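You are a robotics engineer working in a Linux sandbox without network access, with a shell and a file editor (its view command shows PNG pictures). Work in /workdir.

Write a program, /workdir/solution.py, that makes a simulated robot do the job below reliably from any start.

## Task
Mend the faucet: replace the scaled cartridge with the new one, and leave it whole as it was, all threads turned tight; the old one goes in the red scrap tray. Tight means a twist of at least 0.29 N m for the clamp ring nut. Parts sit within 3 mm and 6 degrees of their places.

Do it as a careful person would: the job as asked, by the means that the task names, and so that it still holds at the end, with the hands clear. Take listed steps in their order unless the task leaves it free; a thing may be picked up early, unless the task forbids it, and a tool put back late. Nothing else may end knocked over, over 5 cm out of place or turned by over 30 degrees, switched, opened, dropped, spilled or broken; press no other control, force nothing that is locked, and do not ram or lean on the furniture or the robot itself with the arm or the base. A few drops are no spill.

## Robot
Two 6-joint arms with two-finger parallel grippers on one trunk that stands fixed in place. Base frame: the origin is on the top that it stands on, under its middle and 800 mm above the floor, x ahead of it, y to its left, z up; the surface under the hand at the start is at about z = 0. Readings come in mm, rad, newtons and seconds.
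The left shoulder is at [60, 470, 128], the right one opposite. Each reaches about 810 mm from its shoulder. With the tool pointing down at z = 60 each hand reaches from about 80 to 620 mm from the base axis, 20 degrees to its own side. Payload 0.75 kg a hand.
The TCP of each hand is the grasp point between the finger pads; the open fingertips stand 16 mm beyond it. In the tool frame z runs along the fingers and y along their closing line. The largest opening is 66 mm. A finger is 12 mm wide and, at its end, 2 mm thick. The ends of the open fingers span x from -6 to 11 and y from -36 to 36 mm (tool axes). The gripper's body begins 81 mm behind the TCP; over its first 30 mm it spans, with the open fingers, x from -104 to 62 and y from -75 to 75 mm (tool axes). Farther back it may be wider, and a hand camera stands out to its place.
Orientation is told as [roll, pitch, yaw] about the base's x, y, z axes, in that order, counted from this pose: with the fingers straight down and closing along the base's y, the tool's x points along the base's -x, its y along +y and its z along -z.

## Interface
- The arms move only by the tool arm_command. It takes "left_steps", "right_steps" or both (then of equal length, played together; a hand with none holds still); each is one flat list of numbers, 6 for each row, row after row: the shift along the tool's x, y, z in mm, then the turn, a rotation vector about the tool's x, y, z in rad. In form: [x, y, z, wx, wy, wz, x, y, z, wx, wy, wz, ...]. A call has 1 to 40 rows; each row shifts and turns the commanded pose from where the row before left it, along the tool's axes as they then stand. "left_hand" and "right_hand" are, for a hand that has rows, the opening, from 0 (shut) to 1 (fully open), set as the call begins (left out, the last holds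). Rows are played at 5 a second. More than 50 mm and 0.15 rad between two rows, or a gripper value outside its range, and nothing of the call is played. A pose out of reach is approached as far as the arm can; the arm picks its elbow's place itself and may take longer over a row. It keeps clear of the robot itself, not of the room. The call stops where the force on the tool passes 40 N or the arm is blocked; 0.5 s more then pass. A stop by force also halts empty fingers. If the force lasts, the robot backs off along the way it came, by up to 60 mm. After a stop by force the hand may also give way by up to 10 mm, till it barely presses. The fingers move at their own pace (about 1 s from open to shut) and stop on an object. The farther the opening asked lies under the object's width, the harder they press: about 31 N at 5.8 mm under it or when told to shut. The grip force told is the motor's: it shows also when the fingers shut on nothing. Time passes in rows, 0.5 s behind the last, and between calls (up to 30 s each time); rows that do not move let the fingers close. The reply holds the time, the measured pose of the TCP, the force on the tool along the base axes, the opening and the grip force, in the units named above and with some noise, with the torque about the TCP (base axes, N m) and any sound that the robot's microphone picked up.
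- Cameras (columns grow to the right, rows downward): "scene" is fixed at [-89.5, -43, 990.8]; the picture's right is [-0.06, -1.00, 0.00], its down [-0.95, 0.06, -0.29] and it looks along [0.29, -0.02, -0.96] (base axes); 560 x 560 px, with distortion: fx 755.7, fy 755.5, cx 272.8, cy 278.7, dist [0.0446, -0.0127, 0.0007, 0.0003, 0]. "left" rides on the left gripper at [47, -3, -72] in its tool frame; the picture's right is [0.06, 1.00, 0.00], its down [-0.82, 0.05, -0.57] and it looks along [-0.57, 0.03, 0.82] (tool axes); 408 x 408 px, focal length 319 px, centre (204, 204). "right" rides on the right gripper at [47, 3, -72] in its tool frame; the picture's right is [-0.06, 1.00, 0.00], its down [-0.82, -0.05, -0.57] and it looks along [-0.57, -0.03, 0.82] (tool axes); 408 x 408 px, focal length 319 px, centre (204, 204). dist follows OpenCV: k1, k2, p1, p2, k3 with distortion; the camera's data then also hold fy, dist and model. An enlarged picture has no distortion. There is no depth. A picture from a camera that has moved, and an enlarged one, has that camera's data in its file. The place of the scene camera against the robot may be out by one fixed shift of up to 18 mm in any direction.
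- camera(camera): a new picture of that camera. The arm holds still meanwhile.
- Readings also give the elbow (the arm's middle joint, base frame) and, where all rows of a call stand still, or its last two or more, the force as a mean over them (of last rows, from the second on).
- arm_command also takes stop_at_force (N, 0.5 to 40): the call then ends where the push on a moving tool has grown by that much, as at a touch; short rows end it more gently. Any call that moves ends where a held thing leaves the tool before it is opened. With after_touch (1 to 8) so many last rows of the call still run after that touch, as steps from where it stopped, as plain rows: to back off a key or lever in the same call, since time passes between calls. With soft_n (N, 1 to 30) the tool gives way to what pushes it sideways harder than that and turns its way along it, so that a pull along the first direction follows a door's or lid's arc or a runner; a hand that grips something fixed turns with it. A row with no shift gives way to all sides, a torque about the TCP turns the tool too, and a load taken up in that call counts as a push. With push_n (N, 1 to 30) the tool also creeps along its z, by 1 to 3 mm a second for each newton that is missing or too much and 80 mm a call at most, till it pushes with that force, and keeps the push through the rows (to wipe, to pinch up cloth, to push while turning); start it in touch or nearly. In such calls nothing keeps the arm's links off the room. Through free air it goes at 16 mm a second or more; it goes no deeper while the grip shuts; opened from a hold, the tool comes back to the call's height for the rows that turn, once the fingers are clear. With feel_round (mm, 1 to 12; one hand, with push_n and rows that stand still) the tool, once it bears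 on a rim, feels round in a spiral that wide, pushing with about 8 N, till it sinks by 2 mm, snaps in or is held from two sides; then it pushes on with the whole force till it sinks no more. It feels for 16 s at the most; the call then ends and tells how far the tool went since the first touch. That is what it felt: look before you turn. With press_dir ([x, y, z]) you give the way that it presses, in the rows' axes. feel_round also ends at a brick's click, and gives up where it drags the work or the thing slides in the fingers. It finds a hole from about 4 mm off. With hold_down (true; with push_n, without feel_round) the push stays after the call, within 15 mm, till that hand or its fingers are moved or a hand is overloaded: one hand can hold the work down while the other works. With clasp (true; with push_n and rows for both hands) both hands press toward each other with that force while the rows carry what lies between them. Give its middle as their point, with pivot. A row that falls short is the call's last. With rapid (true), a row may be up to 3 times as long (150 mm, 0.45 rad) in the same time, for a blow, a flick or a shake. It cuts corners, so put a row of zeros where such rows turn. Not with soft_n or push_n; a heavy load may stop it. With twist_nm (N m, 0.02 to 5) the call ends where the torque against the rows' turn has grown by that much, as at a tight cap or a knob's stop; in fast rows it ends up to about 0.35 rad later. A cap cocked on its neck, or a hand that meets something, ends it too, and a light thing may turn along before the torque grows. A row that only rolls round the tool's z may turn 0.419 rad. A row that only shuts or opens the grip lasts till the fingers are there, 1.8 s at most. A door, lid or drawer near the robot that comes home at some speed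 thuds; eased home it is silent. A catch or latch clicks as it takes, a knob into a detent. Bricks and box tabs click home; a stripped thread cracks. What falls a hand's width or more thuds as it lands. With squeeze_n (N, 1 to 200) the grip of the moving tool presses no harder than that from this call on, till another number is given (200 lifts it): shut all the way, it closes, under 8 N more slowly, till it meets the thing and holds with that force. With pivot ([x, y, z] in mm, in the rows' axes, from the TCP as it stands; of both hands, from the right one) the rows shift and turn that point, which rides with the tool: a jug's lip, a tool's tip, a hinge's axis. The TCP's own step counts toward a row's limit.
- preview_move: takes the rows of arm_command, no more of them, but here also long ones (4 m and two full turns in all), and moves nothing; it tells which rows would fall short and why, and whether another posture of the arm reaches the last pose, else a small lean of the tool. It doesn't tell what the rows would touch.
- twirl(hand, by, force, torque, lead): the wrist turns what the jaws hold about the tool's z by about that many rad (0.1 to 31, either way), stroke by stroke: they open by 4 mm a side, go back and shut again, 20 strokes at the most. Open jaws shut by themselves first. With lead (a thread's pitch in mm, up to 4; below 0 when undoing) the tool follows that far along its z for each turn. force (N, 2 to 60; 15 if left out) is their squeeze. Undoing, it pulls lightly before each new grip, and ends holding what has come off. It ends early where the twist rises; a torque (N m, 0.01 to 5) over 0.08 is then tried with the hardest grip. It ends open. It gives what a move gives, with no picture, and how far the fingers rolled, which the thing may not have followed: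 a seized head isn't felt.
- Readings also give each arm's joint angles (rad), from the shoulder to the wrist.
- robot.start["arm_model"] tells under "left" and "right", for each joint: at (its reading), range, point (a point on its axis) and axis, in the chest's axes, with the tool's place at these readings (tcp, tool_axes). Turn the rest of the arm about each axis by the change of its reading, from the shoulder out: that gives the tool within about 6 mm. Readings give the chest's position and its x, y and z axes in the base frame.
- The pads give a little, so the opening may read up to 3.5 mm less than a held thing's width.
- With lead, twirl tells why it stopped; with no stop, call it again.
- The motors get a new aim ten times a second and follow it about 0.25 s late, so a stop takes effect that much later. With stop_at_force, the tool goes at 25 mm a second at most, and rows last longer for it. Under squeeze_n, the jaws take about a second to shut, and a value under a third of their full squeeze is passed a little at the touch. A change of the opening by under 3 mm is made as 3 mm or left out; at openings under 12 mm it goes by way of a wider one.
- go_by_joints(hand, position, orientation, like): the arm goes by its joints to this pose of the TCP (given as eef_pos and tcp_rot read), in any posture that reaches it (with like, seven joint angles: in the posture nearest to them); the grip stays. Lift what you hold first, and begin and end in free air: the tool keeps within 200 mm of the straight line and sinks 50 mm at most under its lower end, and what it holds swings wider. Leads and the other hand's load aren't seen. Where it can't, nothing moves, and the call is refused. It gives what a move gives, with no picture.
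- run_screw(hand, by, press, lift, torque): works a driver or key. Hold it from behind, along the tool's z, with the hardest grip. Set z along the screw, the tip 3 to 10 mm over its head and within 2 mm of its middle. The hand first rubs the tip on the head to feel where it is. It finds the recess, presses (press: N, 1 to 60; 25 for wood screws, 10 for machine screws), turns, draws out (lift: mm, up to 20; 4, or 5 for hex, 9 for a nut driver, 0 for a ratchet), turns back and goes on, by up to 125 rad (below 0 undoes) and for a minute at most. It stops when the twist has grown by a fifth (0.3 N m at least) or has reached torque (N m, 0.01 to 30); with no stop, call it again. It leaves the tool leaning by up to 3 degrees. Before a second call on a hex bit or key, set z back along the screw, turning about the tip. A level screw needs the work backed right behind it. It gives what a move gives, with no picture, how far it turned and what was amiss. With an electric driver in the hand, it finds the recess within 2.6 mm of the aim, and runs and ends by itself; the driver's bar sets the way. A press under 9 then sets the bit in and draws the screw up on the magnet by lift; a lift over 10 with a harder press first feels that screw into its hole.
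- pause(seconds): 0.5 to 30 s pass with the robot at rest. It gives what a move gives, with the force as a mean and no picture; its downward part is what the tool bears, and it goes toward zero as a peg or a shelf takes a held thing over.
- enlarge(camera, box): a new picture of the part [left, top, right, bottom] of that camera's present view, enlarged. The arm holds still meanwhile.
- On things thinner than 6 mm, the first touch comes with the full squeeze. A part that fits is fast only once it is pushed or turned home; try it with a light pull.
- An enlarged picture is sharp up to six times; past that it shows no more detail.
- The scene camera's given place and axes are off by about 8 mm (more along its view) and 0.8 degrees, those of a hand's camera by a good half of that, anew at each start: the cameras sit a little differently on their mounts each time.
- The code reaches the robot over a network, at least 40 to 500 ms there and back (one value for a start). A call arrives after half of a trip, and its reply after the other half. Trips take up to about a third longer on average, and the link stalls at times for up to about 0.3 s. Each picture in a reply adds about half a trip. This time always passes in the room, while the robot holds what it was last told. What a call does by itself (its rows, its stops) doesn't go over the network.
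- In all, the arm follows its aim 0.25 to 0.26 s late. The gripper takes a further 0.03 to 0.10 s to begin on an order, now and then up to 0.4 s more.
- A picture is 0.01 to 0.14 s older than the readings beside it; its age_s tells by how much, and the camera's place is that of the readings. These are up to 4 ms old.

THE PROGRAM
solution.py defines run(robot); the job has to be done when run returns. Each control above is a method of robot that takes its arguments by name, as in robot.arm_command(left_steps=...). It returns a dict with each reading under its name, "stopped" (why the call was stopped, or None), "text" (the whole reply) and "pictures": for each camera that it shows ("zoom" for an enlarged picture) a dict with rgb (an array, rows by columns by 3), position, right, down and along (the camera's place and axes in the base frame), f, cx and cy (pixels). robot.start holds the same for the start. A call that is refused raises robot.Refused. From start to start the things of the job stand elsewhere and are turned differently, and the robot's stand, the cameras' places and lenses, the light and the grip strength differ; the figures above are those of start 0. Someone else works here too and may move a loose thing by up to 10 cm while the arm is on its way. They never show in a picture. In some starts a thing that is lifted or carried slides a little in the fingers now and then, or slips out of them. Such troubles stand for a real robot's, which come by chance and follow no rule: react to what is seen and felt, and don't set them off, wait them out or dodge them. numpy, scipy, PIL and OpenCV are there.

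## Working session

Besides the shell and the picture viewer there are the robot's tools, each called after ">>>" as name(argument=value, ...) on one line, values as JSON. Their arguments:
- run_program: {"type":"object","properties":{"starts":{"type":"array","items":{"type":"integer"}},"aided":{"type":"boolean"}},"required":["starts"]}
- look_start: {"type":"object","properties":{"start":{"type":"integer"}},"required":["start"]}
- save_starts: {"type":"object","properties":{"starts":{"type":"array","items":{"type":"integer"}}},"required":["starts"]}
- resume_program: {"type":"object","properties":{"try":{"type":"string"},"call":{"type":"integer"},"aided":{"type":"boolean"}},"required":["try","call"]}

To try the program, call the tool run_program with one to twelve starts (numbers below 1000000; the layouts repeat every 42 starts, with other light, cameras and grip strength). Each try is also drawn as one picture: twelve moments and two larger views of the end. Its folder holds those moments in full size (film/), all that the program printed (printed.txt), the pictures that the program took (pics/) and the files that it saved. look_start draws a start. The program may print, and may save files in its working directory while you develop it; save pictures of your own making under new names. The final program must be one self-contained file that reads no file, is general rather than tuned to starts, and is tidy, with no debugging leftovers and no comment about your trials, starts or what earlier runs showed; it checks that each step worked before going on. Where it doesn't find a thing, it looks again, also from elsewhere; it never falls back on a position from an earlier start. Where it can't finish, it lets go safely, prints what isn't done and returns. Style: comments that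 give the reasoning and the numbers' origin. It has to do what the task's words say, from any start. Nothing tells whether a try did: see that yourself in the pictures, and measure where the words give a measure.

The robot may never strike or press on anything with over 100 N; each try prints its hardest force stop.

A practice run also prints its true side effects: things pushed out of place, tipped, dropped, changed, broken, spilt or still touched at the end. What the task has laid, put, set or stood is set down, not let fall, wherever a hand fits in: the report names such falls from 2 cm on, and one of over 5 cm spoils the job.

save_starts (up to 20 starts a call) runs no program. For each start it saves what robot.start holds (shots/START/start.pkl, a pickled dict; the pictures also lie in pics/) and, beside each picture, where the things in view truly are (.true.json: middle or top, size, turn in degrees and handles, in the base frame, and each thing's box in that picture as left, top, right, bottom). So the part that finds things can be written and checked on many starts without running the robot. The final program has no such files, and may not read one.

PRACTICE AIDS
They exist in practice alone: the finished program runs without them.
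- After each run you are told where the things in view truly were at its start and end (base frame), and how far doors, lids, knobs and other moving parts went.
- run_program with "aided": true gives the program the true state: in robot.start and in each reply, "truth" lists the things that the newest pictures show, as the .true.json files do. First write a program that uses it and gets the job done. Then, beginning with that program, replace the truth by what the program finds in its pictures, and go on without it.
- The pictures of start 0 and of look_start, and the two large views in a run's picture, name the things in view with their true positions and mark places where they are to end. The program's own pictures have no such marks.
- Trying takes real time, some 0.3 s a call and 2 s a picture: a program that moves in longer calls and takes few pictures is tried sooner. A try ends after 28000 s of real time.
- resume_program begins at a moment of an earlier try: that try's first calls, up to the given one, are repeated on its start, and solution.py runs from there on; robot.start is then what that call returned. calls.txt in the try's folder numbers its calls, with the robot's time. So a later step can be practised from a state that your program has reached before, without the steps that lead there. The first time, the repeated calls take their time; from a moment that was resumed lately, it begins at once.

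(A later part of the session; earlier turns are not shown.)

```bash
cd /workdir; cat dev/src/40_model.py dev/src/50_arm.py
```

```text
# ---------------------------------------------------------------------------------------------
# Where a hand truly is
# ---------------------------------------------------------------------------------------------

JOINTS = [0, 1, 3, 4, 5, 6]         # of the seven that are told, the third is a dummy
FULL_OPENING = 66.0
# Corners of an open finger's outline as its camera sees it (tool frame, the finger at +y): back
# of the outer edge, outer tip, near and far corner of the tip, back of the far edge.
FINGER = np.array([[13.26, 42.85, -6], [8.31, 35.0, 16], [8.31, 33.41, 16], [-1.81, 33.41, 16],
                   [-8.84, 34.43, -14]])


def finger_corners(sign, opening):
    return (FINGER + [0, (opening - FULL_OPENING) / 2, 0]) * [1, sign, 1]


def finger_edges():
    """Points and tangents along the outline of both open fingers."""
    points, tangents = [], []
    for sign in (-1, 1):
        corners = finger_corners(sign, FULL_OPENING)
        for a, b, count, margin in ((0, 1, 14, 0.06), (2, 3, 8, 0.15), (3, 4, 18, 0.06)):
            points.append(corners[a] + np.linspace(margin, 1 - margin, count)[:, None] * (corners[b] - corners[a]))
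            tangents.append(np.tile(unit(corners[b] - corners[a]) * sign, (count, 1)))
    return np.vstack(points), np.vstack(tangents)


class Chain:
    """The arm's geometry as the robot tells it, in the base frame."""

    def __init__(self, start, side):
        told = start["arm_model"][side]
        chest = pose(np.array(start["chest axes"]).T, start["chest position"])
        self.home = np.array(told["at"])[JOINTS]
        self.limits = np.array(told["range"])[JOINTS]
        self.points = apply(chest, np.array(told["point"])[JOINTS])
        self.axes = unit(np.array(told["axis"])[JOINTS] @ chest[:3, :3].T)
        self.tool = chest @ pose(Rotation.from_matrix(np.array(told["tool_axes"]).T).as_matrix(), told["tcp"])
        self.shoulder = self.points[1]

    def links(self, q):
        """The tool's pose, and a point and the direction of each joint's axis."""
        frame, points, axes = np.eye(4), np.zeros((6, 3)), np.zeros((6, 3))
        for i in range(6):
            points[i], axes[i] = frame[:3, :3] @ self.points[i] + frame[:3, 3], frame[:3, :3] @ self.axes[i]
            spin = turn(self.axes[i] * (q[i] - self.home[i]))
            frame = frame @ pose(spin, self.points[i] - spin @ self.points[i])
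        return frame @ self.tool, points, axes

    def forward(self, q):
        return self.links(q)[0]

    def jacobian(self, q):
        tool, points, axes = self.links(q)
        return np.vstack([np.cross(axes, tool[:3, 3] - points).T, axes.T])

    def inverse(self, goal, q):
        """The joints for a pose, in the posture of q; None where it is out of reach."""
        q = np.array(q, float)
        for _ in range(60):
            tool, points, axes = self.links(q)
            step = np.linalg.lstsq(np.vstack([np.cross(axes, tool[:3, 3] - points).T, axes.T]),
                                   gap(goal, tool), rcond=None)[0]
            largest = np.abs(step).max()
            q += step * min(1.0, 0.25 / (largest + 1e-12))
            if largest < 1e-5:
                return q
        return None

    def weight_torques(self, q):
        """N m at each joint from rough link masses; sag and flex both grow with it."""
        tool, points, axes = self.links(q)
        masses = ((0.8, (points[1] + points[2]) / 2, 1), (0.8, (points[2] + points[4]) / 2, 2),
                  (0.9, apply(tool, [-10, 0, -115]), 5))
        torques = np.zeros(6)
        for mass, place, last in masses:
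            lever = place - points[:last + 1]
            torques[:last + 1] += 0.00981 * mass * (axes[:last + 1, 1] * lever[:, 0] - axes[:last + 1, 0] * lever[:, 1])
        return torques


class View:
    """A hand camera's picture, with the joint readings that it was taken at."""

    def __init__(self, picture, q, opening, covers):
        self.picture, self.q, self.opening, self.covers = picture, q, opening, covers
        self.edges = None
        self.slack = np.zeros(6)        # what the arm's model leaves unexplained in this one view


class Calibration:
    """Maps joint readings to the true poses of the tool and its camera in the bench frame.

    The readings are off by a fixed angle at each joint and by a little flex, and the camera sits
    some mm off its mount. All of it is fitted to the board's edges and the fingers' outline."""

    OFFSETS, MOUNT, BENCH, FLEX = slice(0, 6), slice(6, 12), slice(12, 16), slice(16, 18)
    SPREAD = np.r_[0.02, 0.02, 0.02, 0.05, 0.04, 0.05, 6, 6, 8, 0.01, 0.01, 0.01, 25, 25, 3, 0.03, 0.0015, 0.008]
    SLACK = np.array([0.25, 0.25, 0.25, 0.001, 0.001, 0.001])

    def __init__(self, chain, mount, bench):
        self.chain, self.told_mount, self.told_bench = chain, mount, bench
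        self.x = np.zeros(len(self.SPREAD))
        self.views, self.fingers = [], None

    def offsets(self, q, x=None):
        x = self.x if x is None else x
        offsets = x[self.OFFSETS].copy()
        offsets[[1, 4]] += x[self.FLEX] * (self.chain.weight_torques(q)[[1, 4]] - [7.0, 0.0])
        return offsets

    def bench(self, x=None):
        dx, dy, dz, yaw = (self.x if x is None else x)[self.BENCH]
        return self.told_bench @ flat_pose(dx, dy, yaw, dz)

    def mount(self, x=None):
        return nudged(self.told_mount, (self.x if x is None else x)[self.MOUNT])

    def tool(self, q, x=None):
        return inv(self.bench(x)) @ self.chain.forward(q + self.offsets(q, x))

    def camera(self, q, x=None):
        return self.tool(q, x) @ self.mount(x)

    def readings_for(self, tool, near):
        """The readings at which the tool truly has this pose; None where it is out of reach."""
        q = self.chain.inverse(self.bench() @ tool, near + self.offsets(near))
        return None if q is None else q - self.offsets(q)

    def place(self, view):
        """Gives a view its camera's pose and marks what the fingers hide in it."""
        picture = view.picture
        picture.pose = nudged(self.camera(view.q), view.slack)
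        picture.hidden[:] = 0
        for sign in (-1, 1):
            back, outer, near, far, root = picture.project(finger_corners(sign, view.opening), self.mount())
            outline = np.array([outer + 600 * unit(back - outer), outer, near, far, far + 600 * unit(root - far)])
            cv2.fillConvexPoly(picture.hidden, np.clip(outline, -9000, 9000).astype(np.int32), 1)
        picture.hidden = cv2.dilate(picture.hidden, np.ones((9 if self.fingers else 41,) * 2, np.uint8))

    def find_fingers(self):
        """The fingers stay put from view to view, so the mean of the views shows them alone."""
        views = [view for view in self.views if view.opening > FULL_OPENING - 1]
        picture = views[0].picture
        mean = np.mean([view.picture.rgb[..., 2] for view in views], 0)
        points, tangents = finger_edges()
        mount = self.mount()
        normals = picture.normals(points, tangents, mount)[1]
        if self.fingers is None:
            span = np.arange(-24, 24.1, 1.5)
            shifts = np.stack(np.meshgrid(span[3:-3], span[3:-3], span), -1).reshape(-1, 3) @ mount[:3, :3].T
            pixels, shade = picture.project(points - shifts[:, None], mount), blur(np.log(mean + 5), 2)
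            contrast = (sample(shade, pixels + 4 * normals) - sample(shade, pixels - 4 * normals)).mean(1)
            self.x[6:9] += shifts[contrast.argmax()]
        pixels = picture.project(points, self.mount())
        steps = np.arange(-7, 7.01, 0.25)
        profile = cv2.blur(sample(mean, pixels[:, None] + steps[None, :, None] * normals[:, None]), (5, 1))
        rise = np.maximum(profile[:, 4:] - profile[:, :-4], 0)
        rise = np.maximum(rise - 0.5 * rise.max(1, keepdims=True), 1e-6)
        self.fingers = (picture, points, pixels + (rise @ steps[2:-2] / rise.sum(1))[:, None] * normals, normals)

    def fit(self, tolerance, rounds=3):
        """Gauss-Newton over all views, with each view's own slack eliminated."""
        probes = np.diag(self.SPREAD * 1e-3)
        for _ in range(rounds):
            matrix, pull, parts = np.diag(self.SPREAD ** -2.0), -self.x / self.SPREAD ** 2, []
            for view in self.views:
                camera = self.camera(view.q)
                by_x = np.array([gap(self.camera(view.q, self.x + p), camera) / p.sum() for p in probes]).T
                errors, slopes = edge_errors(view.picture, nudged(camera, view.slack), *view.edges)
                weights = 2 / max(1.0, tolerance) ** 2 / (1 + (errors / tolerance) ** 2)
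                own = (slopes.T * weights) @ slopes
                own_pull = own @ view.slack - (slopes.T * weights) @ errors
                soften = inv(np.eye(6) + own * self.SLACK ** 2)
                matrix += by_x.T @ soften @ own @ by_x
                pull += by_x.T @ soften @ own_pull
                parts.append((view, by_x, own, own_pull))
            if self.fingers:
                errors, slopes = edge_errors(self.fingers[0], self.mount(), *self.fingers[1:])
                weights = 1 / (1 + errors ** 2)
                matrix[self.MOUNT, self.MOUNT] += (slopes.T * weights) @ slopes
                pull[self.MOUNT] -= (slopes.T * weights) @ errors
            step = np.linalg.solve(matrix, pull)
            self.x += step
            for view, by_x, own, own_pull in parts:
                view.slack = np.linalg.solve(own + np.diag(self.SLACK ** -2.0), own_pull - own @ by_x @ step)
        for view in self.views:
            self.place(view)

    def refine(self, reaches, views=None):
        for reach in reaches:
            for view in self.views if views is None else views:
                self.place(view)
                view.edges = board_edges(view.picture, reach, view.covers)
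            self.fit(max(0.4, 0.15 * reach), 2)

    def add_rough(self, view):
        """Takes in a view while the model is still rough."""
        self.place(view)
        picture = view.picture
        spread = np.array([25, 25, 12, 0.06, 0.06, 0.06]) * (0.5 if self.views else 1.0)
        rough_align(picture, view.covers, spread)
        align(picture, view.covers, spread, (14, 8))
        view.edges = board_edges(picture, 6, view.covers)
        self.views.append(view)
        for tolerance in (30, 8, 3):
            self.fit(tolerance, 2)

    def misfit(self):
        """The share of all edge points that the model misses by over a pixel."""
        errors = np.concatenate([edge_errors(view.picture, self.camera(view.q), *view.edges)[0] for view in self.views])
        return np.mean(np.abs(errors) > 1.2) if len(errors) > 400 else 1.0




# ---------------------------------------------------------------------------------------------
# Moving a soft arm
# ---------------------------------------------------------------------------------------------

def hand_shape(opening):
    """Balls (x, y, z, radius) that take in the hand: fingers, rail, both cameras and the wrist."""
    finger = np.array([[3, 1, 11, 5], [3, 2, 2, 8], [3, 5, -12, 12], [-6, 8, -32, 14], [12, 8, -32, 14],
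                       [-16, 11, -56, 16], [16, 11, -56, 16], [0, 11, -72, 18]]) + [0, opening / 2, 0, 0]
    rail = [[x, y, -98, 17] for x in (-12, 12) for y in range(-60, 61, 20)]
    cameras = [[48, 0, -86, 17]] + [[x, y, z, 20] for x, z in ((-75, -106), (-106, -116)) for y in (-12, 12)]
    wrist = [[-10, 0, z, 48] for z in (-150, -200)]
    return np.vstack([finger, finger * [1, -1, 1, 1], rail, cameras, wrist])


def loaded_shape(opening, part, grasp):
    return np.vstack([hand_shape(opening), np.c_[apply(grasp, part.bulk), np.zeros(len(part.bulk))]])


class Arm:
    """One arm, steered joint by joint, so that sag, friction and pushes can be allowed for.

    A joint is a spring between its aim and where it is. It trails the aim by its sag plus a band
    of friction in the direction of travel, and presses by whatever the aim lies beyond that."""

    STIFFNESS = np.array([60.0, 130.0, 100.0, 10.0, 37.0, 10.0])        # N m / rad
    SAG = np.array([0, -2.5, -2.5, 0, 0, 0]) * 1e-3                     # rad per N m of weight
    BAND = np.array([4.5, 11.5, 8.5, 3, 2.5, 5]) * 1e-3                 # rad
    REACH = 600             # shoulder to wrist; the arm is straight at 606

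    def __init__(self, robot, side):
        self.robot, self.side = robot, side
        self.sign = 1 if side == "left" else -1
        self.chain = Chain(robot.start, side)
        self.load = self.grasp = self.width = None      # the part in hand, its pose in the tool's frame
        self.sounds = ""
        self.read(robot.start)
        self.mount = inv(self.chain.forward(self.q)) @ Picture(robot.start["pictures"][side]).pose
        self.model = None
        self.aim, self.commanded = self.q.copy(), self.chain.forward(self.q)
        self.way = np.zeros(6)                  # the direction in which each joint was last driven
        self.parked = False

    def read(self, reply):
        told = pose(Rotation.from_euler("xyz", reply[self.side + "_tcp_rot"]).as_matrix() @ TOOL_DOWN,
                    reply[self.side + "_eef_pos"])
        joints = np.array(reply[self.side + "_joint angles"])[JOINTS]
        self.q = self.chain.inverse(told, joints)       # the pose is told more finely than the joints
        if self.q is None:
            self.q = joints
        self.opening = reply[self.side + "_width"]
        self.force = np.array(reply[self.side + "_contact_force"])
        self.twist = reply[self.side + "_moment"][2]
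        self.sounds += str(reply.get("heard") or "")
        if self.load is not None:
            self.load.pose = self.tool() @ self.grasp

    def roll(self):
        """The last joint's angle, counted anticlockwise from above; the arms are mirror images."""
        return self.sign * self.q[5]

    def tool(self):
        return self.model.tool(self.q)

    def shape(self):
        return hand_shape(self.opening) if self.load is None else loaded_shape(self.opening, self.load, self.grasp)

    def effort(self, q):
        """A price for a posture: the arm is at its best unstretched and with the tool upright."""
        tool, points, _ = self.chain.links(q)
        lean = math.pi - tilt_of(tool)
        return 4 * lean + 0.3 * abs(q[5]) + max(0.0, norm(points[4] - self.chain.shoulder) - 480) / 70 + 0.2 * self.parked

    def solve(self, tool, near=None, spare=0.0):
        """The joint readings for a true pose, or None unless it is reached with `spare` mm left."""
        wrist = apply(self.model.bench() @ tool, [0, 0, -200])
        if norm(wrist - self.chain.shoulder) > self.REACH - spare:
            return None
        if near is None:        # start from a posture that faces the goal, with the elbow up
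            x, y = (wrist - self.chain.shoulder)[:2]
            near = np.array([math.atan2(y, x) * self.chain.axes[0, 2], 0.2, 1.5, 0.0, 1.4, 0.0])
            now = self.chain.forward(near)
            near[5] = self.chain.links(near)[2][5] @ turn_vector((self.model.bench() @ tool @ inv(now))[:3, :3])
        q = self.model.readings_for(tool, near)
        if q is None:
            return None
        q[5] = wrap(q[5])
        room = np.r_[q - self.chain.limits[:, 0], self.chain.limits[:, 1] - q, 1.5 - abs(q[3]), q[4] - 0.2]
        return q if room.min() > 0.04 + spare / 150 else None       # the last two keep off the wrist's flip

    def lag(self, q, way):
        return self.SAG * self.chain.weight_torques(q) + self.BAND * way

    def jump(self, told):
        """Goes to a pose as the robot reads it. This also makes the commanded pose known."""
        angles = Rotation.from_matrix(told[:3, :3] @ TOOL_DOWN).as_euler("xyz")
        self.read(self.robot.go_by_joints(hand=self.side, position=told[:3, 3].tolist(), orientation=angles.tolist()))
        self.aim, self.commanded = self.chain.inverse(told, self.q), told

    def play(self, aims, **options):
        """Drives the joints' aims through a list."""
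        rows, reached, last, commanded = [], [], self.aim, self.commanded
        for aim in aims:
            step = gap(self.chain.forward(aim), self.chain.forward(last))
            count = int(max(norm(step[:3]) / 42, norm(step[3:]) / 0.135, abs(aim[5] - last[5]) / 0.135)) + 1
            for share in np.arange(1, count + 1) / count:
                between = last + share * (aim - last)
                row = inv(commanded) @ self.chain.forward(between)
                # The robot keeps a row to 0.1 mm and 0.01 degrees; the next row makes up the rest.
                shift, spin = row[:3, 3].round(1), np.radians(np.degrees(turn_vector(row[:3, :3])).round(2))
                commanded = commanded @ pose(turn(spin), shift)
                rows.append(np.r_[shift, spin])
                reached.append((between, commanded))
            last = aim
        self.parked = False
        for first in range(0, len(rows), 40):
            reply = self.robot.arm_command(**{self.side + "_steps": np.ravel(rows[first:first + 40]).tolist()}, **options)
            self.read(reply)
            self.aim, self.commanded = reached[first:first + 40][-1]
            if reply["stopped"]:        # the robot now holds the arm where it is
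                self.way = np.zeros(6)
                self.aim = self.q + self.lag(self.q, self.way)
                self.commanded = self.chain.forward(self.aim)
            if self.load is not None and self.opening < self.width - 4:
                part, self.load = self.load, None
                part.lost = True
                raise Mishap("the %s slipped out of the fingers" % part.name)
            if reply["stopped"]:
                raise Mishap("the %s arm was stopped: %s" % (self.side, reply["stopped"]))

    def follow(self, path, extra=0.0):
        """Drives the joints themselves along a list of angles."""
        aims, last = [], self.q
        for q in path:
            self.way = np.where(np.abs(q - last) > 0.0012, np.sign(q - last), self.way)
            aims.append(q + self.lag(q, self.way) + extra)
            last = q
        self.play(aims + aims[-1:] * 2)

    def line(self, start, goal, q, stride=15.0, spare=0.0):
        """Joint angles along the short, straight way between two true poses; None if out of reach."""
        step, path = gap(goal, start), []
        count = int(max(norm(step[:3]) / stride, norm(step[3:]) / 0.12)) + 1
        for share in np.arange(1, count + 1) / count:
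            q = self.solve(nudged(start, share * step), q, spare)
            if q is None:
                return None
            path.append(q)
        return path

    def move(self, goal, stride=15.0):
        path = self.line(self.tool(), goal, self.q, stride)
        if path is None:
            raise Mishap("a pose is out of the %s arm's reach" % self.side)
        self.follow(path)

    def trim(self, goal, point):
        """Puts a point of the tool over its goal with the wrist alone, which has little friction."""
        tool = self.tool()
        slopes = self.chain.jacobian(self.q + self.model.offsets(self.q))[:, 3:]
        spin = self.model.bench()[:3, :3].T @ slopes[3:]
        shift = self.model.bench()[:3, :3].T @ slopes[:3] + np.cross(spin.T, tool[:3, :3] @ point).T
        miss = np.r_[(apply(goal, point) - apply(tool, point))[:2], gap(goal, tool)[3:] @ tool[:3, 2]]
        step = np.r_[0, 0, 0, np.linalg.lstsq(np.vstack([shift[:2], tool[:3, 2] @ spin]), miss, rcond=0.001)[0]]
        step = np.clip(step, -0.03, 0.03) * (np.abs(step) > [1, 1, 1, 0.0015, 0.0015, 0.008])
        way = np.where(step != 0, np.sign(step), self.way)
        aim = self.aim + 0.6 * (step + self.BAND * (way - self.way))
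        self.way = way
        self.play([aim] * 2)

    def settle(self, goal, point=PAD, within=0.8):
        """Closes in on a pose until a point of the tool is over its place within so many mm."""
        q = self.solve(goal, self.q)
        if q is None:
            raise Mishap("a pose is out of the %s arm's reach" % self.side)
        self.way[:3] = 0        # aims in the middle of the bands, so that the big joints do not creep
        self.play([np.r_[(q + self.lag(q, self.way))[:3], self.aim[3:]]] * 2)
        for _ in range(5):
            tool = self.tool()
            if norm((apply(goal, point) - apply(tool, point))[:2]) < within and abs(gap(goal, tool)[5]) < 0.02:
                break
            self.trim(goal, point)

    def relax(self):
        """Takes off whatever the arm presses with."""
        self.way = np.zeros(6)
        self.play([self.q + self.lag(self.q, self.way)] * 2)

    def give(self, force):
        """How far the aims must lead for the tool to push up with this force (N)."""
        return self.chain.jacobian(self.q)[2] * force * 1e-3 / self.STIFFNESS

    def slide(self, goal, most, stride=4.0, until=None):
        """Goes straight up or down to a pose in short steps, pushing harder where it sticks.

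        Returns whether it got there, or heard the sound `until`, with no more than `most` N."""
        height, force, self.sounds = self.tool()[2, 3], 0.0, ""
        sense = np.sign(goal[2, 3] - height)
        for _ in range(60):
            left = sense * (goal[2, 3] - height)
            if left < 1.0 or (until and until in self.sounds):
                return True
            ahead = shifted(goal, z=-sense * max(0.0, left - stride))
            q, further = self.solve(ahead, self.q), self.solve(shifted(ahead, z=-1), self.q)
            if q is None or further is None:
                raise Mishap("a pose is out of the %s arm's reach" % self.side)
            self.way = np.clip(sense * (q - further) / 0.0005, -1, 1)
            self.play([q + self.lag(q, self.way) + self.give(sense * force)] * 2)
            gained, height = sense * (self.tool()[2, 3] - height), self.tool()[2, 3]
            if gained > 0.7:
                force = max(0.0, force - 0.4 * max(0.0, gained - 2))        # the arm gives 0.4 N / mm
            elif until and until in self.sounds:
                return True
            elif force >= most or abs(self.force[2]) > 31:                  # the robot stops at 40 N
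                break
            else:
                force = min(most, force + 1.5 + 0.15 * force)
        return False

    def feel(self, goal):
        """Circles and twists a little while bearing down, so that a part on a rim finds its way in."""
        level, path = shifted(goal, z=self.tool()[2, 3] - goal[2, 3]), []
        for angle in np.linspace(0, 4 * math.pi, 25)[1:]:
            size = math.sin(angle / 4)
            step = size * np.array([2.2 * math.cos(angle), 2.2 * math.sin(angle), 0, 0, 0, 0.15 * math.sin(1.5 * angle)])
            path.append(self.solve(nudged(level, step), self.q))
        self.follow([q for q in path if q is not None], self.give(-4.0))

    def wait(self):
        self.read(self.robot.pause(seconds=0.5))
        return self

    def hold(self, part, grasp):
        self.load, self.grasp, self.width = part, grasp, self.opening
        part.pose = self.tool() @ grasp

    def grip(self, opening):
        self.load = None
        self.play([self.aim] * 2, **{self.side + "_hand": opening / FULL_OPENING})

    def view(self, covers=()):
        view = View(Picture(self.robot.camera(camera=self.side)["pictures"][self.side]), self.q, self.opening, covers)
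        self.model.place(view)
        return view
```

```bash
cd /workdir; cat dev/src/55_workplace.py
```

```text
# ---------------------------------------------------------------------------------------------
# The workplace: what stands where, and the ways of the hands through it
# ---------------------------------------------------------------------------------------------

# Table and board are drawn low, since fingertips may come closer to them than to other things.
SURFACES = [box((-700, 700), (-900, 900), (-50, -4)), box(BOARD_X, BOARD_Y, (0, BOARD_TOP - 4))]
# The leaflet leans behind the board; beside it and past the board's ends stand other people's things.
CLUTTER = [np.vstack([box([186], (-250, 250), [0]), box([380], (-250, 250), (0, 265))]),
           box((205, 600), (250, 900), (0, 150)), box((205, 600), (-900, -250), (0, 150)),
           box((0, 205), (400, 900), (0, 150)), box((0, 205), (-900, -400), (0, 150))]
LEVER_REST = box((95, 125), (-107, -99), (BOARD_TOP, 26))       # a block on the board
HANDLE_AT_REST = flat_pose(110, -30, 0, BOARD_TOP)              # there the handle lies level
# The robot's camera pole and the feet of its arms, in the base frame.
POLE = [cylinder(50, 0, 55), cylinder(37, 55, 95), np.vstack([ring(17, 95), ring(24, 700) - [180, 0, 0]])]
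POLE += [cylinder(105, 0, 60) + [60, y, 0] for y in (-470, 470)]

# Places (x, y toward the arm's own side, z, yaw from its natural one) for calibrating an arm:
# spread in yaw to tell the camera's mount from the wrist's offsets, and high while it is rough.
VIEWPOINTS = [(0, 70, 215, 0), (-20, 30, 205, 0.9), (20, 30, 205, -0.9), (0, 0, 195, 2.2), (0, 0, 195, -2.2),
              (60, 130, 150, 0.3), (0, 30, 185, 0)]

TURNS = np.radians([0, 30, -30, 60, -60, 90, -90, 120, -120, 150, -150, 180])      # least first
SPARE = 14.0        # of the reach, left over in a plan, since things never go quite as planned

Plan = collections.namedtuple("Plan", "arm grasp width target")


def opened(width):
    """An opening that leaves 11 mm on either side of a part."""
    return min(FULL_OPENING, width + 22)


def first(items):
    return next(iter(items), None)


class Workplace:
    """Keeps track of the things on the table, and moves the hands without touching them."""

    def __init__(self, robot):
        self.robot = robot
        self.arms = [Arm(robot, "left"), Arm(robot, "right")]
        # The faucet's origin is on the table: it is the bench frame, unless someone moves it.
        self.faucet, self.tray = Body([PLATE] + BODY, np.eye(4)), make_tray()
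        self.handle, self.dome, self.nut = make_handle(), make_dome(), make_nut()
        self.old, self.new = make_cartridge("scaled cartridge", PLAIN), make_cartridge("new cartridge", COBALT)
        self.things = [self.faucet, self.tray, self.handle, self.dome, self.nut, self.old, self.new]
        self.mounted = [self.old, self.nut, self.dome, self.handle]
        for part in self.mounted:
            part.pose, part.lost = self.seat_of(part), False
        self.surfaces, self.rest = Body(SURFACES, np.eye(4)), Body([LEVER_REST], np.eye(4))
        self.clutter, self.pole = Body(CLUTTER, np.eye(4)), Body(POLE)
        self.searches = collections.Counter()

    def seat_of(self, part):
        return shifted(self.faucet.pose, z=part.seat)

    def holder(self, part):
        return first(arm for arm in self.arms if arm.load is part)

    def known(self, *others):
        return [thing for thing in self.things if not thing.lost and thing not in others]

    def obstacles(self, *others):
        return [self.surfaces, self.rest, self.clutter, self.pole] + self.known(*others)

    def around(self, part, where):
        """What the hand must keep off with a part there. On the faucet, the others are inside it."""
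        inside = self.mounted if norm((where - self.faucet.pose)[:2, 3]) < 8 else []
        return self.obstacles(part, *inside)

    def level(self, point):
        """The height of whatever a thing would stand on there."""
        supports = [(self.tray, (-46, 46), (-51, 51), BOARD_TOP + TRAY_FLOOR),
                    (self.faucet, PLATE_X, PLATE_Y, PLATE_TOP), (self.surfaces, BOARD_X, BOARD_Y, BOARD_TOP)]
        for body, xs, ys, height in supports:
            if not body.lost:
                x, y, _ = apply(inv(body.pose), point)
                if xs[0] < x < xs[1] and ys[0] < y < ys[1]:
                    return height
        return 0.0

    # Setting up

    def park(self, arm):
        """Takes a hand to the side, out of the other's way and the overhead camera's view."""
        if not arm.parked:
            aside = down_pose(260, 430 * arm.sign, 290, -arm.sign * math.pi / 2)
            if arm.model is not None:
                self.go(arm, inv(arm.model.bench()) @ aside)
                aside = arm.chain.forward(arm.q)
            arm.jump(aside)
            arm.parked = True

    def find_board(self):
        """The bench frame in the base frame, as the overhead camera or else a hand's camera has it."""
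        for arm in self.arms:
            self.park(arm)
        for arm in [None] + self.arms:
            if arm is not None:
                arm.jump(down_pose(230, 150 * arm.sign, 320, -arm.sign * math.pi / 2))
                arm.parked = False
            camera = "scene" if arm is None else arm.side
            found = find_bench(Picture(self.robot.camera(camera=camera)["pictures"][camera]))
            if arm is not None:
                self.park(arm)
            if found is not None and found[1] > 100:
                return found[0]
        raise Mishap("the work board is not in view")

    def calibrate(self, arm, bench):
        arm.model = model = Calibration(arm.chain, arm.mount, bench)
        for x, y, z, yaw in VIEWPOINTS:
            goals = (down_pose(x, arm.sign * (y + aside), z, arm.sign * (yaw - math.pi / 2)) for aside in range(0, 400, 20))
            goal = first(goal for goal in goals if arm.solve(goal, None, SPARE) is not None)
            if goal is None:
                raise Mishap("the board is out of the %s arm's reach" % arm.side)
            self.travel(arm, goal)
            model.add_rough(arm.view(WHOLE_FAUCET))
            if len(model.views) == 3:
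                model.find_fingers()
        model.refine((12, 6))
        model.find_fingers()
        model.refine((4, 3, 3))
        if model.misfit() > 0.3:
            raise Mishap("the %s camera's pictures do not agree with one another" % arm.side)

    # Ways

    def is_clear(self, tool, opening, bodies):
        balls = hand_shape(opening)
        return all(body.lift(apply(tool, balls[:, :3]), balls[:, 3] + 4).max() <= 0 for body in bodies)

    def hover(self, arm, tool, bodies, spare=0.0):
        """From 55 mm back, or else up, the open fingers are clear of a part and the camera sees it."""
        return first(hover for hover in (tool @ pose(np.eye(3), [0, 0, -55]), shifted(tool, z=55))
                     if arm.solve(hover, None, spare) is not None and self.is_clear(hover, FULL_OPENING, bodies))

    def route(self, arm, start, q, goal, shape, load, spare=0.0):
        """Joint angles up from start, across just over everything, and down to goal; or None.

        A load is carried low. An empty hand keeps over the height of a cartridge, in case one
        stands where it is not known to. The way bends aside where the arm cannot reach high enough."""
        end = arm.solve(goal)
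        if end is None:
            return None
        chord = goal[:3, 3] - start[:3, 3]
        length = norm(chord[:2])
        shares = np.linspace(0, 1, int(max(length / 14, np.abs(end - q).max() / 0.12)) + 2)
        # The wrist turns evenly, so it never has to pass the end of its range.
        axes = np.array([arm.model.tool(q + share * (end - q))[:3, :3] for share in shares])
        offsets = shape[:, :3] @ axes.transpose(0, 2, 1)
        floors = (120, 0) if load is None and length > 40 else (0,)
        for floor, bend in itertools.product(floors, (0, 70, -70, 140, -140) if length > 40 else (0,)):
            places = start[:3, 3] + np.outer(shares, chord) + np.outer(np.sin(math.pi * shares) * bend, unit(np.cross(chord, UP)))
            lifts = [body.lift(places[:, None] + offsets, shape[:, 3] + (4 if body is self.pole else 16)).max(1)
                     for body in self.obstacles(load)]
            heights = np.maximum(places[:, 2] + np.maximum(np.max(lifts, 0), 0), floor)
            # No dips, and slopes of at most 1.5, since the soft arm cuts corners.
            heights = np.minimum(np.maximum.accumulate(heights), np.maximum.accumulate(heights[::-1])[::-1])
            apart = np.maximum(np.abs(shares[:, None] - shares) - shares[1], 0) * max(length, 14 * len(shares))
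            places[:, 2] = (heights - 1.5 * apart).max(1)
            stops = [start] + [pose(*stop) for stop in zip(axes, places)] + [goal]
            path = [q]
            for here, there in zip(stops, stops[1:]):
                leg = arm.line(here, there, path[-1], 12.0 if here is start or there is goal else 30.0, spare)
                if leg is None or np.abs(leg[0] - path[-1]).max() > 0.6:
                    break
                path += leg
            else:
                return path[1:]
        return None

    def way(self, arm, goal):
        """A route from where the arm is: direct, or else with a stop to turn in the open air."""
        start, shape = arm.tool(), arm.shape()
        detours = [[pose(end[:3, :3], [x, y * arm.sign, 190]) for end in (start, goal)] for x, y in ((10, 110), (-40, 200))]
        for stops in [[]] + detours:
            path = [arm.q]
            for here, there in zip([start] + stops, stops + [goal]):
                leg = self.route(arm, here, path[-1], there, shape, arm.load)
                if leg is None:
                    break
                path += leg
            else:
                return path[1:]
        return None

    def go(self, arm, goal):
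        path = self.way(arm, goal)
        if path is None:
            raise Mishap("the %s arm has no way to where it should go" % arm.side)
        arm.follow(path)

    def travel(self, arm, goal):
        """Goes somewhere over the table, with the other hand out of the way."""
        for other in self.arms:
            if other is not arm:
                self.park(other)
        self.go(arm, goal)

    def spots(self, part, posture):
        """Poses for a part on free places of the board: roomy ones first, then those near the faucet."""
        middle = apply(posture, part.middle)
        size = norm((apply(posture, np.vstack(part.solids)) - middle)[:, :2], axis=1).max()
        grid = box(np.arange(BOARD_X[0] + size + 15, BOARD_X[1] - size - 15, 20),
                   np.arange(BOARD_Y[0] + size + 15, BOARD_Y[1] - size - 15, 20), [BOARD_TOP])
        bodies = self.known(part) + [self.rest] + [Body(self.handle.solids, HANDLE_AT_REST)] * (part is not self.handle)
        room = sum(np.all([np.isinf(body.lift(grid, size + space)) for body in bodies], 0) * 1 for space in (12, 28, 45))
        shoulders = apply(self.pole.pose, [arm.chain.shoulder for arm in self.arms])
        nearer = shoulders[int(norm(shoulders[1]) < norm(shoulders[0]) - 30)]       # the left side has more room
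        stretch = np.maximum(norm(grid - nearer, axis=1) - 490, 0)
        prices = norm(grid - self.faucet.pose[:3, 3], axis=1) - 70 * room + 3 * stretch
        prices[room == 0] = np.inf
        while np.isfinite(prices.min()):
            x, y, z = place = grid[prices.argmin()]
            prices[norm(grid - place, axis=1) < 35] = np.inf
            for yaw in TURNS:
                yield flat_pose(x, y, bearing(part.pose) + yaw, z) @ shifted(posture, -middle[0], -middle[1])

    def plans(self, part, start, targets):
        """The easiest arm and grasp for taking a part from start to each target that has one."""
        holder = self.holder(part) if start is part.pose else None
        spare = SPARE if holder is None else SPARE / 3

        def has_room(arm, grasp, width, where):
            bodies = self.around(part, where)
            return (self.is_clear(where @ grasp, opened(width), bodies)
                    and self.hover(arm, where @ grasp, bodies, spare) is not None)

        def can_come(arm, grasp):
            return (holder is not None or start is not part.pose
                    or self.way(arm, self.hover(arm, start @ grasp, self.around(part, start))))

        options = [] if holder is None else [(holder, inv(holder.grasp), holder.width, holder.q)]
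        for arm in self.arms if holder is None else ():
            for grasp, width in part.grasps(start):
                q = arm.solve(start @ grasp, None, spare)
                if q is not None and has_room(arm, grasp, width, start):
                    options.append((arm, grasp, width, q))
        for target in targets:
            priced = []
            for arm, grasp, width, q in options:
                tool = target @ grasp
                end = arm.solve(tool, None, spare) if tool[2, 2] < -0.47 else None      # leaning 62 degrees at most
                if end is not None:
                    priced.append((arm.effort(q) + arm.effort(end), Plan(arm, grasp, width, target), q))
            for _, plan, q in sorted(priced, key=lambda item: item[0]):
                arm, grasp, width, _ = plan
                shape = loaded_shape(width, part, inv(grasp))
                if (has_room(arm, grasp, width, target) and can_come(arm, grasp)
                        and self.route(arm, start @ grasp, q, target @ grasp, shape, part, spare)):
                    yield plan
                    break

    # Looking

    def covers(self, *others):
        return [solid for body in self.known(*others) + [self.rest] for solid in body.covers()]

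    def sight(self, picture, thing):
        reds = [apply(self.tray.pose, self.tray.points)] if self.tray in self.known(thing) else []
        depth = 0.0 if thing.lost else picture.depth(thing.centre())
        in_front = [solid for other in self.known(thing, self.tray) for solid in other.covers()
                    if thing is self.tray or self.holder(other) or picture.depth(solid.mean(0)) < depth - 15]
        fixtures = self.pole.covers() + self.clutter.covers()
        return Sight(picture, self.covers(thing, self.tray) + fixtures, reds, in_front)

    def overhead(self):
        """A picture from the fixed camera, set by the board's edges."""
        for arm in self.arms:
            self.park(arm)
        picture = Picture(self.robot.camera(camera="scene")["pictures"]["scene"])
        picture.pose = self.pole.pose @ picture.pose
        spread = np.array([25, 25, 20, 0.03, 0.03, 0.03])
        rough_align(picture, self.covers(self.faucet) + BODY, spread)
        align(picture, self.covers(self.faucet) + BODY, spread)
        picture.hide_robot()
        return picture

    def survey(self, near, overhead_first):
        """Pictures of the whole work area: from overhead, and from the hands, nearest first."""
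        if overhead_first:
            yield self.overhead()
        places = box((-130, 40), (-260, -130, 0, 130, 260), [200])
        for x, y, z in places[np.argsort(norm(places - near, axis=1))]:
            for arm in self.arms:
                goal = down_pose(x, y + 60 * arm.sign, z, -arm.sign * math.pi / 2)
                if arm.load is None and arm.solve(goal) is not None and self.is_clear(goal, FULL_OPENING, self.obstacles()):
                    self.travel(arm, goal)
                    yield arm.view().picture
                    break
        if not overhead_first:
            yield self.overhead()

    def spot(self, thing, picture):
        """Looks for a lost thing all over one picture."""
        sight, results = self.sight(picture, thing), []
        ignored = self.covers(thing, self.tray, self.faucet) + self.clutter.covers()
        for pixel in blobs(thing, sight, ignored):
            def place(height):
                level = self.level(picture.at_height(pixel, BOARD_TOP + height))
                return picture.at_height(pixel, level + height) - UP * height

            results.append(best_posture(thing, sight, place))
        where, quality = max(results, key=lambda result: result[1], default=(None, 0))
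        if quality > 0.5:
            thing.pose, thing.lost = where, False
        return not thing.lost

    def search(self, thing):
        """Every other search begins overhead, so that one misleading view cannot hold it up."""
        near = np.zeros(3) if thing.pose is None else thing.pose[:3, 3]
        self.searches[thing] += 1
        if not any(self.spot(thing, picture) for picture in self.survey(near, self.searches[thing] % 2 == 0)):
            raise Mishap("the %s is nowhere to be seen" % thing.name)

    def confirm(self, thing, picture):
        """Corrects a resting thing's pose by a picture. Returns whether it is still about there."""
        freedoms = resting_freedoms(thing, thing.pose)
        if thing in (self.old, self.new) and not lies(thing.pose):
            freedoms = freedoms[:2]         # one picture need not show the lug
        where, quality = fit_pose(thing, [self.sight(picture, thing)], thing.pose, freedoms)
        step = gap(where, thing.pose)
        if quality > 0.55:
            thing.pose = where
        else:
            thing.lost = True
            self.spot(thing, picture)
        return quality > 0.55 and norm(step[:3]) < 8 and norm(step[3:]) < 0.2

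    def move_faucet(self, where):
        for part in self.mounted:
            part.pose = where @ inv(self.faucet.pose) @ part.pose
        self.faucet.pose = where

    def fit_faucet(self, picture, reaches=(10, 4, 3)):
        """Corrects the faucet's pose by its plate's edges. Returns whether enough of them fit."""
        camera, before = picture.pose, self.faucet.pose
        covers = [apply(inv(before), solid) for solid in self.covers(self.faucet)] + BODY
        picture.pose = inv(before) @ camera
        fitting = align(picture, covers, np.array([2, 2, 1e-3, 1e-6, 1e-6, 0.02]), reaches, with_rim=False)
        in_view = edges_in_view(picture, covers, with_rim=False)[0]
        found, picture.pose = camera @ inv(picture.pose), camera
        # The long edges would still fit after a shift along them, so the ends are counted apart.
        ends = [(np.abs(points[:, 0]) < PLATE_X[1] - 4).sum() for points in (fitting, in_view)]
        if len(fitting) < max(15, 0.65 * len(in_view)) or ends[0] < 0.3 * ends[1] - 1:
            return False
        self.move_faucet(flat_pose(found[0, 3], found[1, 3], heading(found)))
        return True

    def confirm_faucet(self, picture):
        """The faucet stands loose, so it is checked before each step on it. Returns whether it stayed."""
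        before = self.faucet.pose
        if self.fit_faucet(picture):
            return norm(gap(self.faucet.pose, before)[:3]) < 8
        for picture in self.survey(before[:3, 3], True):
            votes = np.where(picture.blue > picture.board_blue - 0.28, -1.0, picture.light < 110)    # dark grey
            found = find_slab(picture, votes, PLATE, before, 130)
            if found is not None:
                self.move_faucet(found)
                if self.fit_faucet(picture, (30, 15, 6, 3)):
                    return False
                self.move_faucet(before)
        raise Mishap("the faucet is nowhere to be seen")

    def find_lug(self, arm):
        """Looks at the standing new cartridge from all round, since its lug must meet the slot."""
        part, sights = self.new, []
        x, y, z = apply(part.pose, UP * (part.grip + 45))
        for yaw in (2.1, 0, -2.1):
            goal = down_pose(x, y, z, yaw - arm.sign * math.pi / 2)
            if arm.solve(goal) is not None and self.is_clear(goal, FULL_OPENING, self.obstacles()):
                self.travel(arm, goal)
                sights.append(self.sight(arm.view().picture, part))
        matches = [Match(part, sight, part.pose) for sight in sights]
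        tries = [part.pose @ flat_pose(0, 0, yaw) for yaw in np.radians(np.arange(0, 360, 7.5))]
        start = max(tries, key=lambda where: sum(match.gain(where) for match in matches))
        where, quality = fit_pose(part, sights, start, resting_freedoms(part, start))
        if quality < 0.5:
            part.lost = True
            raise Mishap("the new cartridge is no longer where it stood")
        part.pose = where

    def confirm_grasp(self, arm, picture):
        """Finds how the part sits in the fingers: between the pads it can slide and swing."""
        part, tool = arm.load, arm.tool()
        x, y, z = tool[:3, :3].T
        still = np.zeros(3)
        freedoms = [np.r_[3 * x, still], np.r_[3 * z, still], np.r_[still, 0.06 * y]]
        if part is self.handle:
            freedoms.append(np.r_[still, 0.06 * z])
        sight = self.sight(picture, part)
        where, quality = fit_pose(part, [sight], part.pose, freedoms, 0.002)
        # The grasp as made is good to a millimetre, so only a clearly better fit overrules it.
        if quality > max(0.6, quality_of([Match(part, sight, part.pose)], part.pose) + 0.12):
            part.pose, arm.grasp = where, inv(tool) @ where
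```

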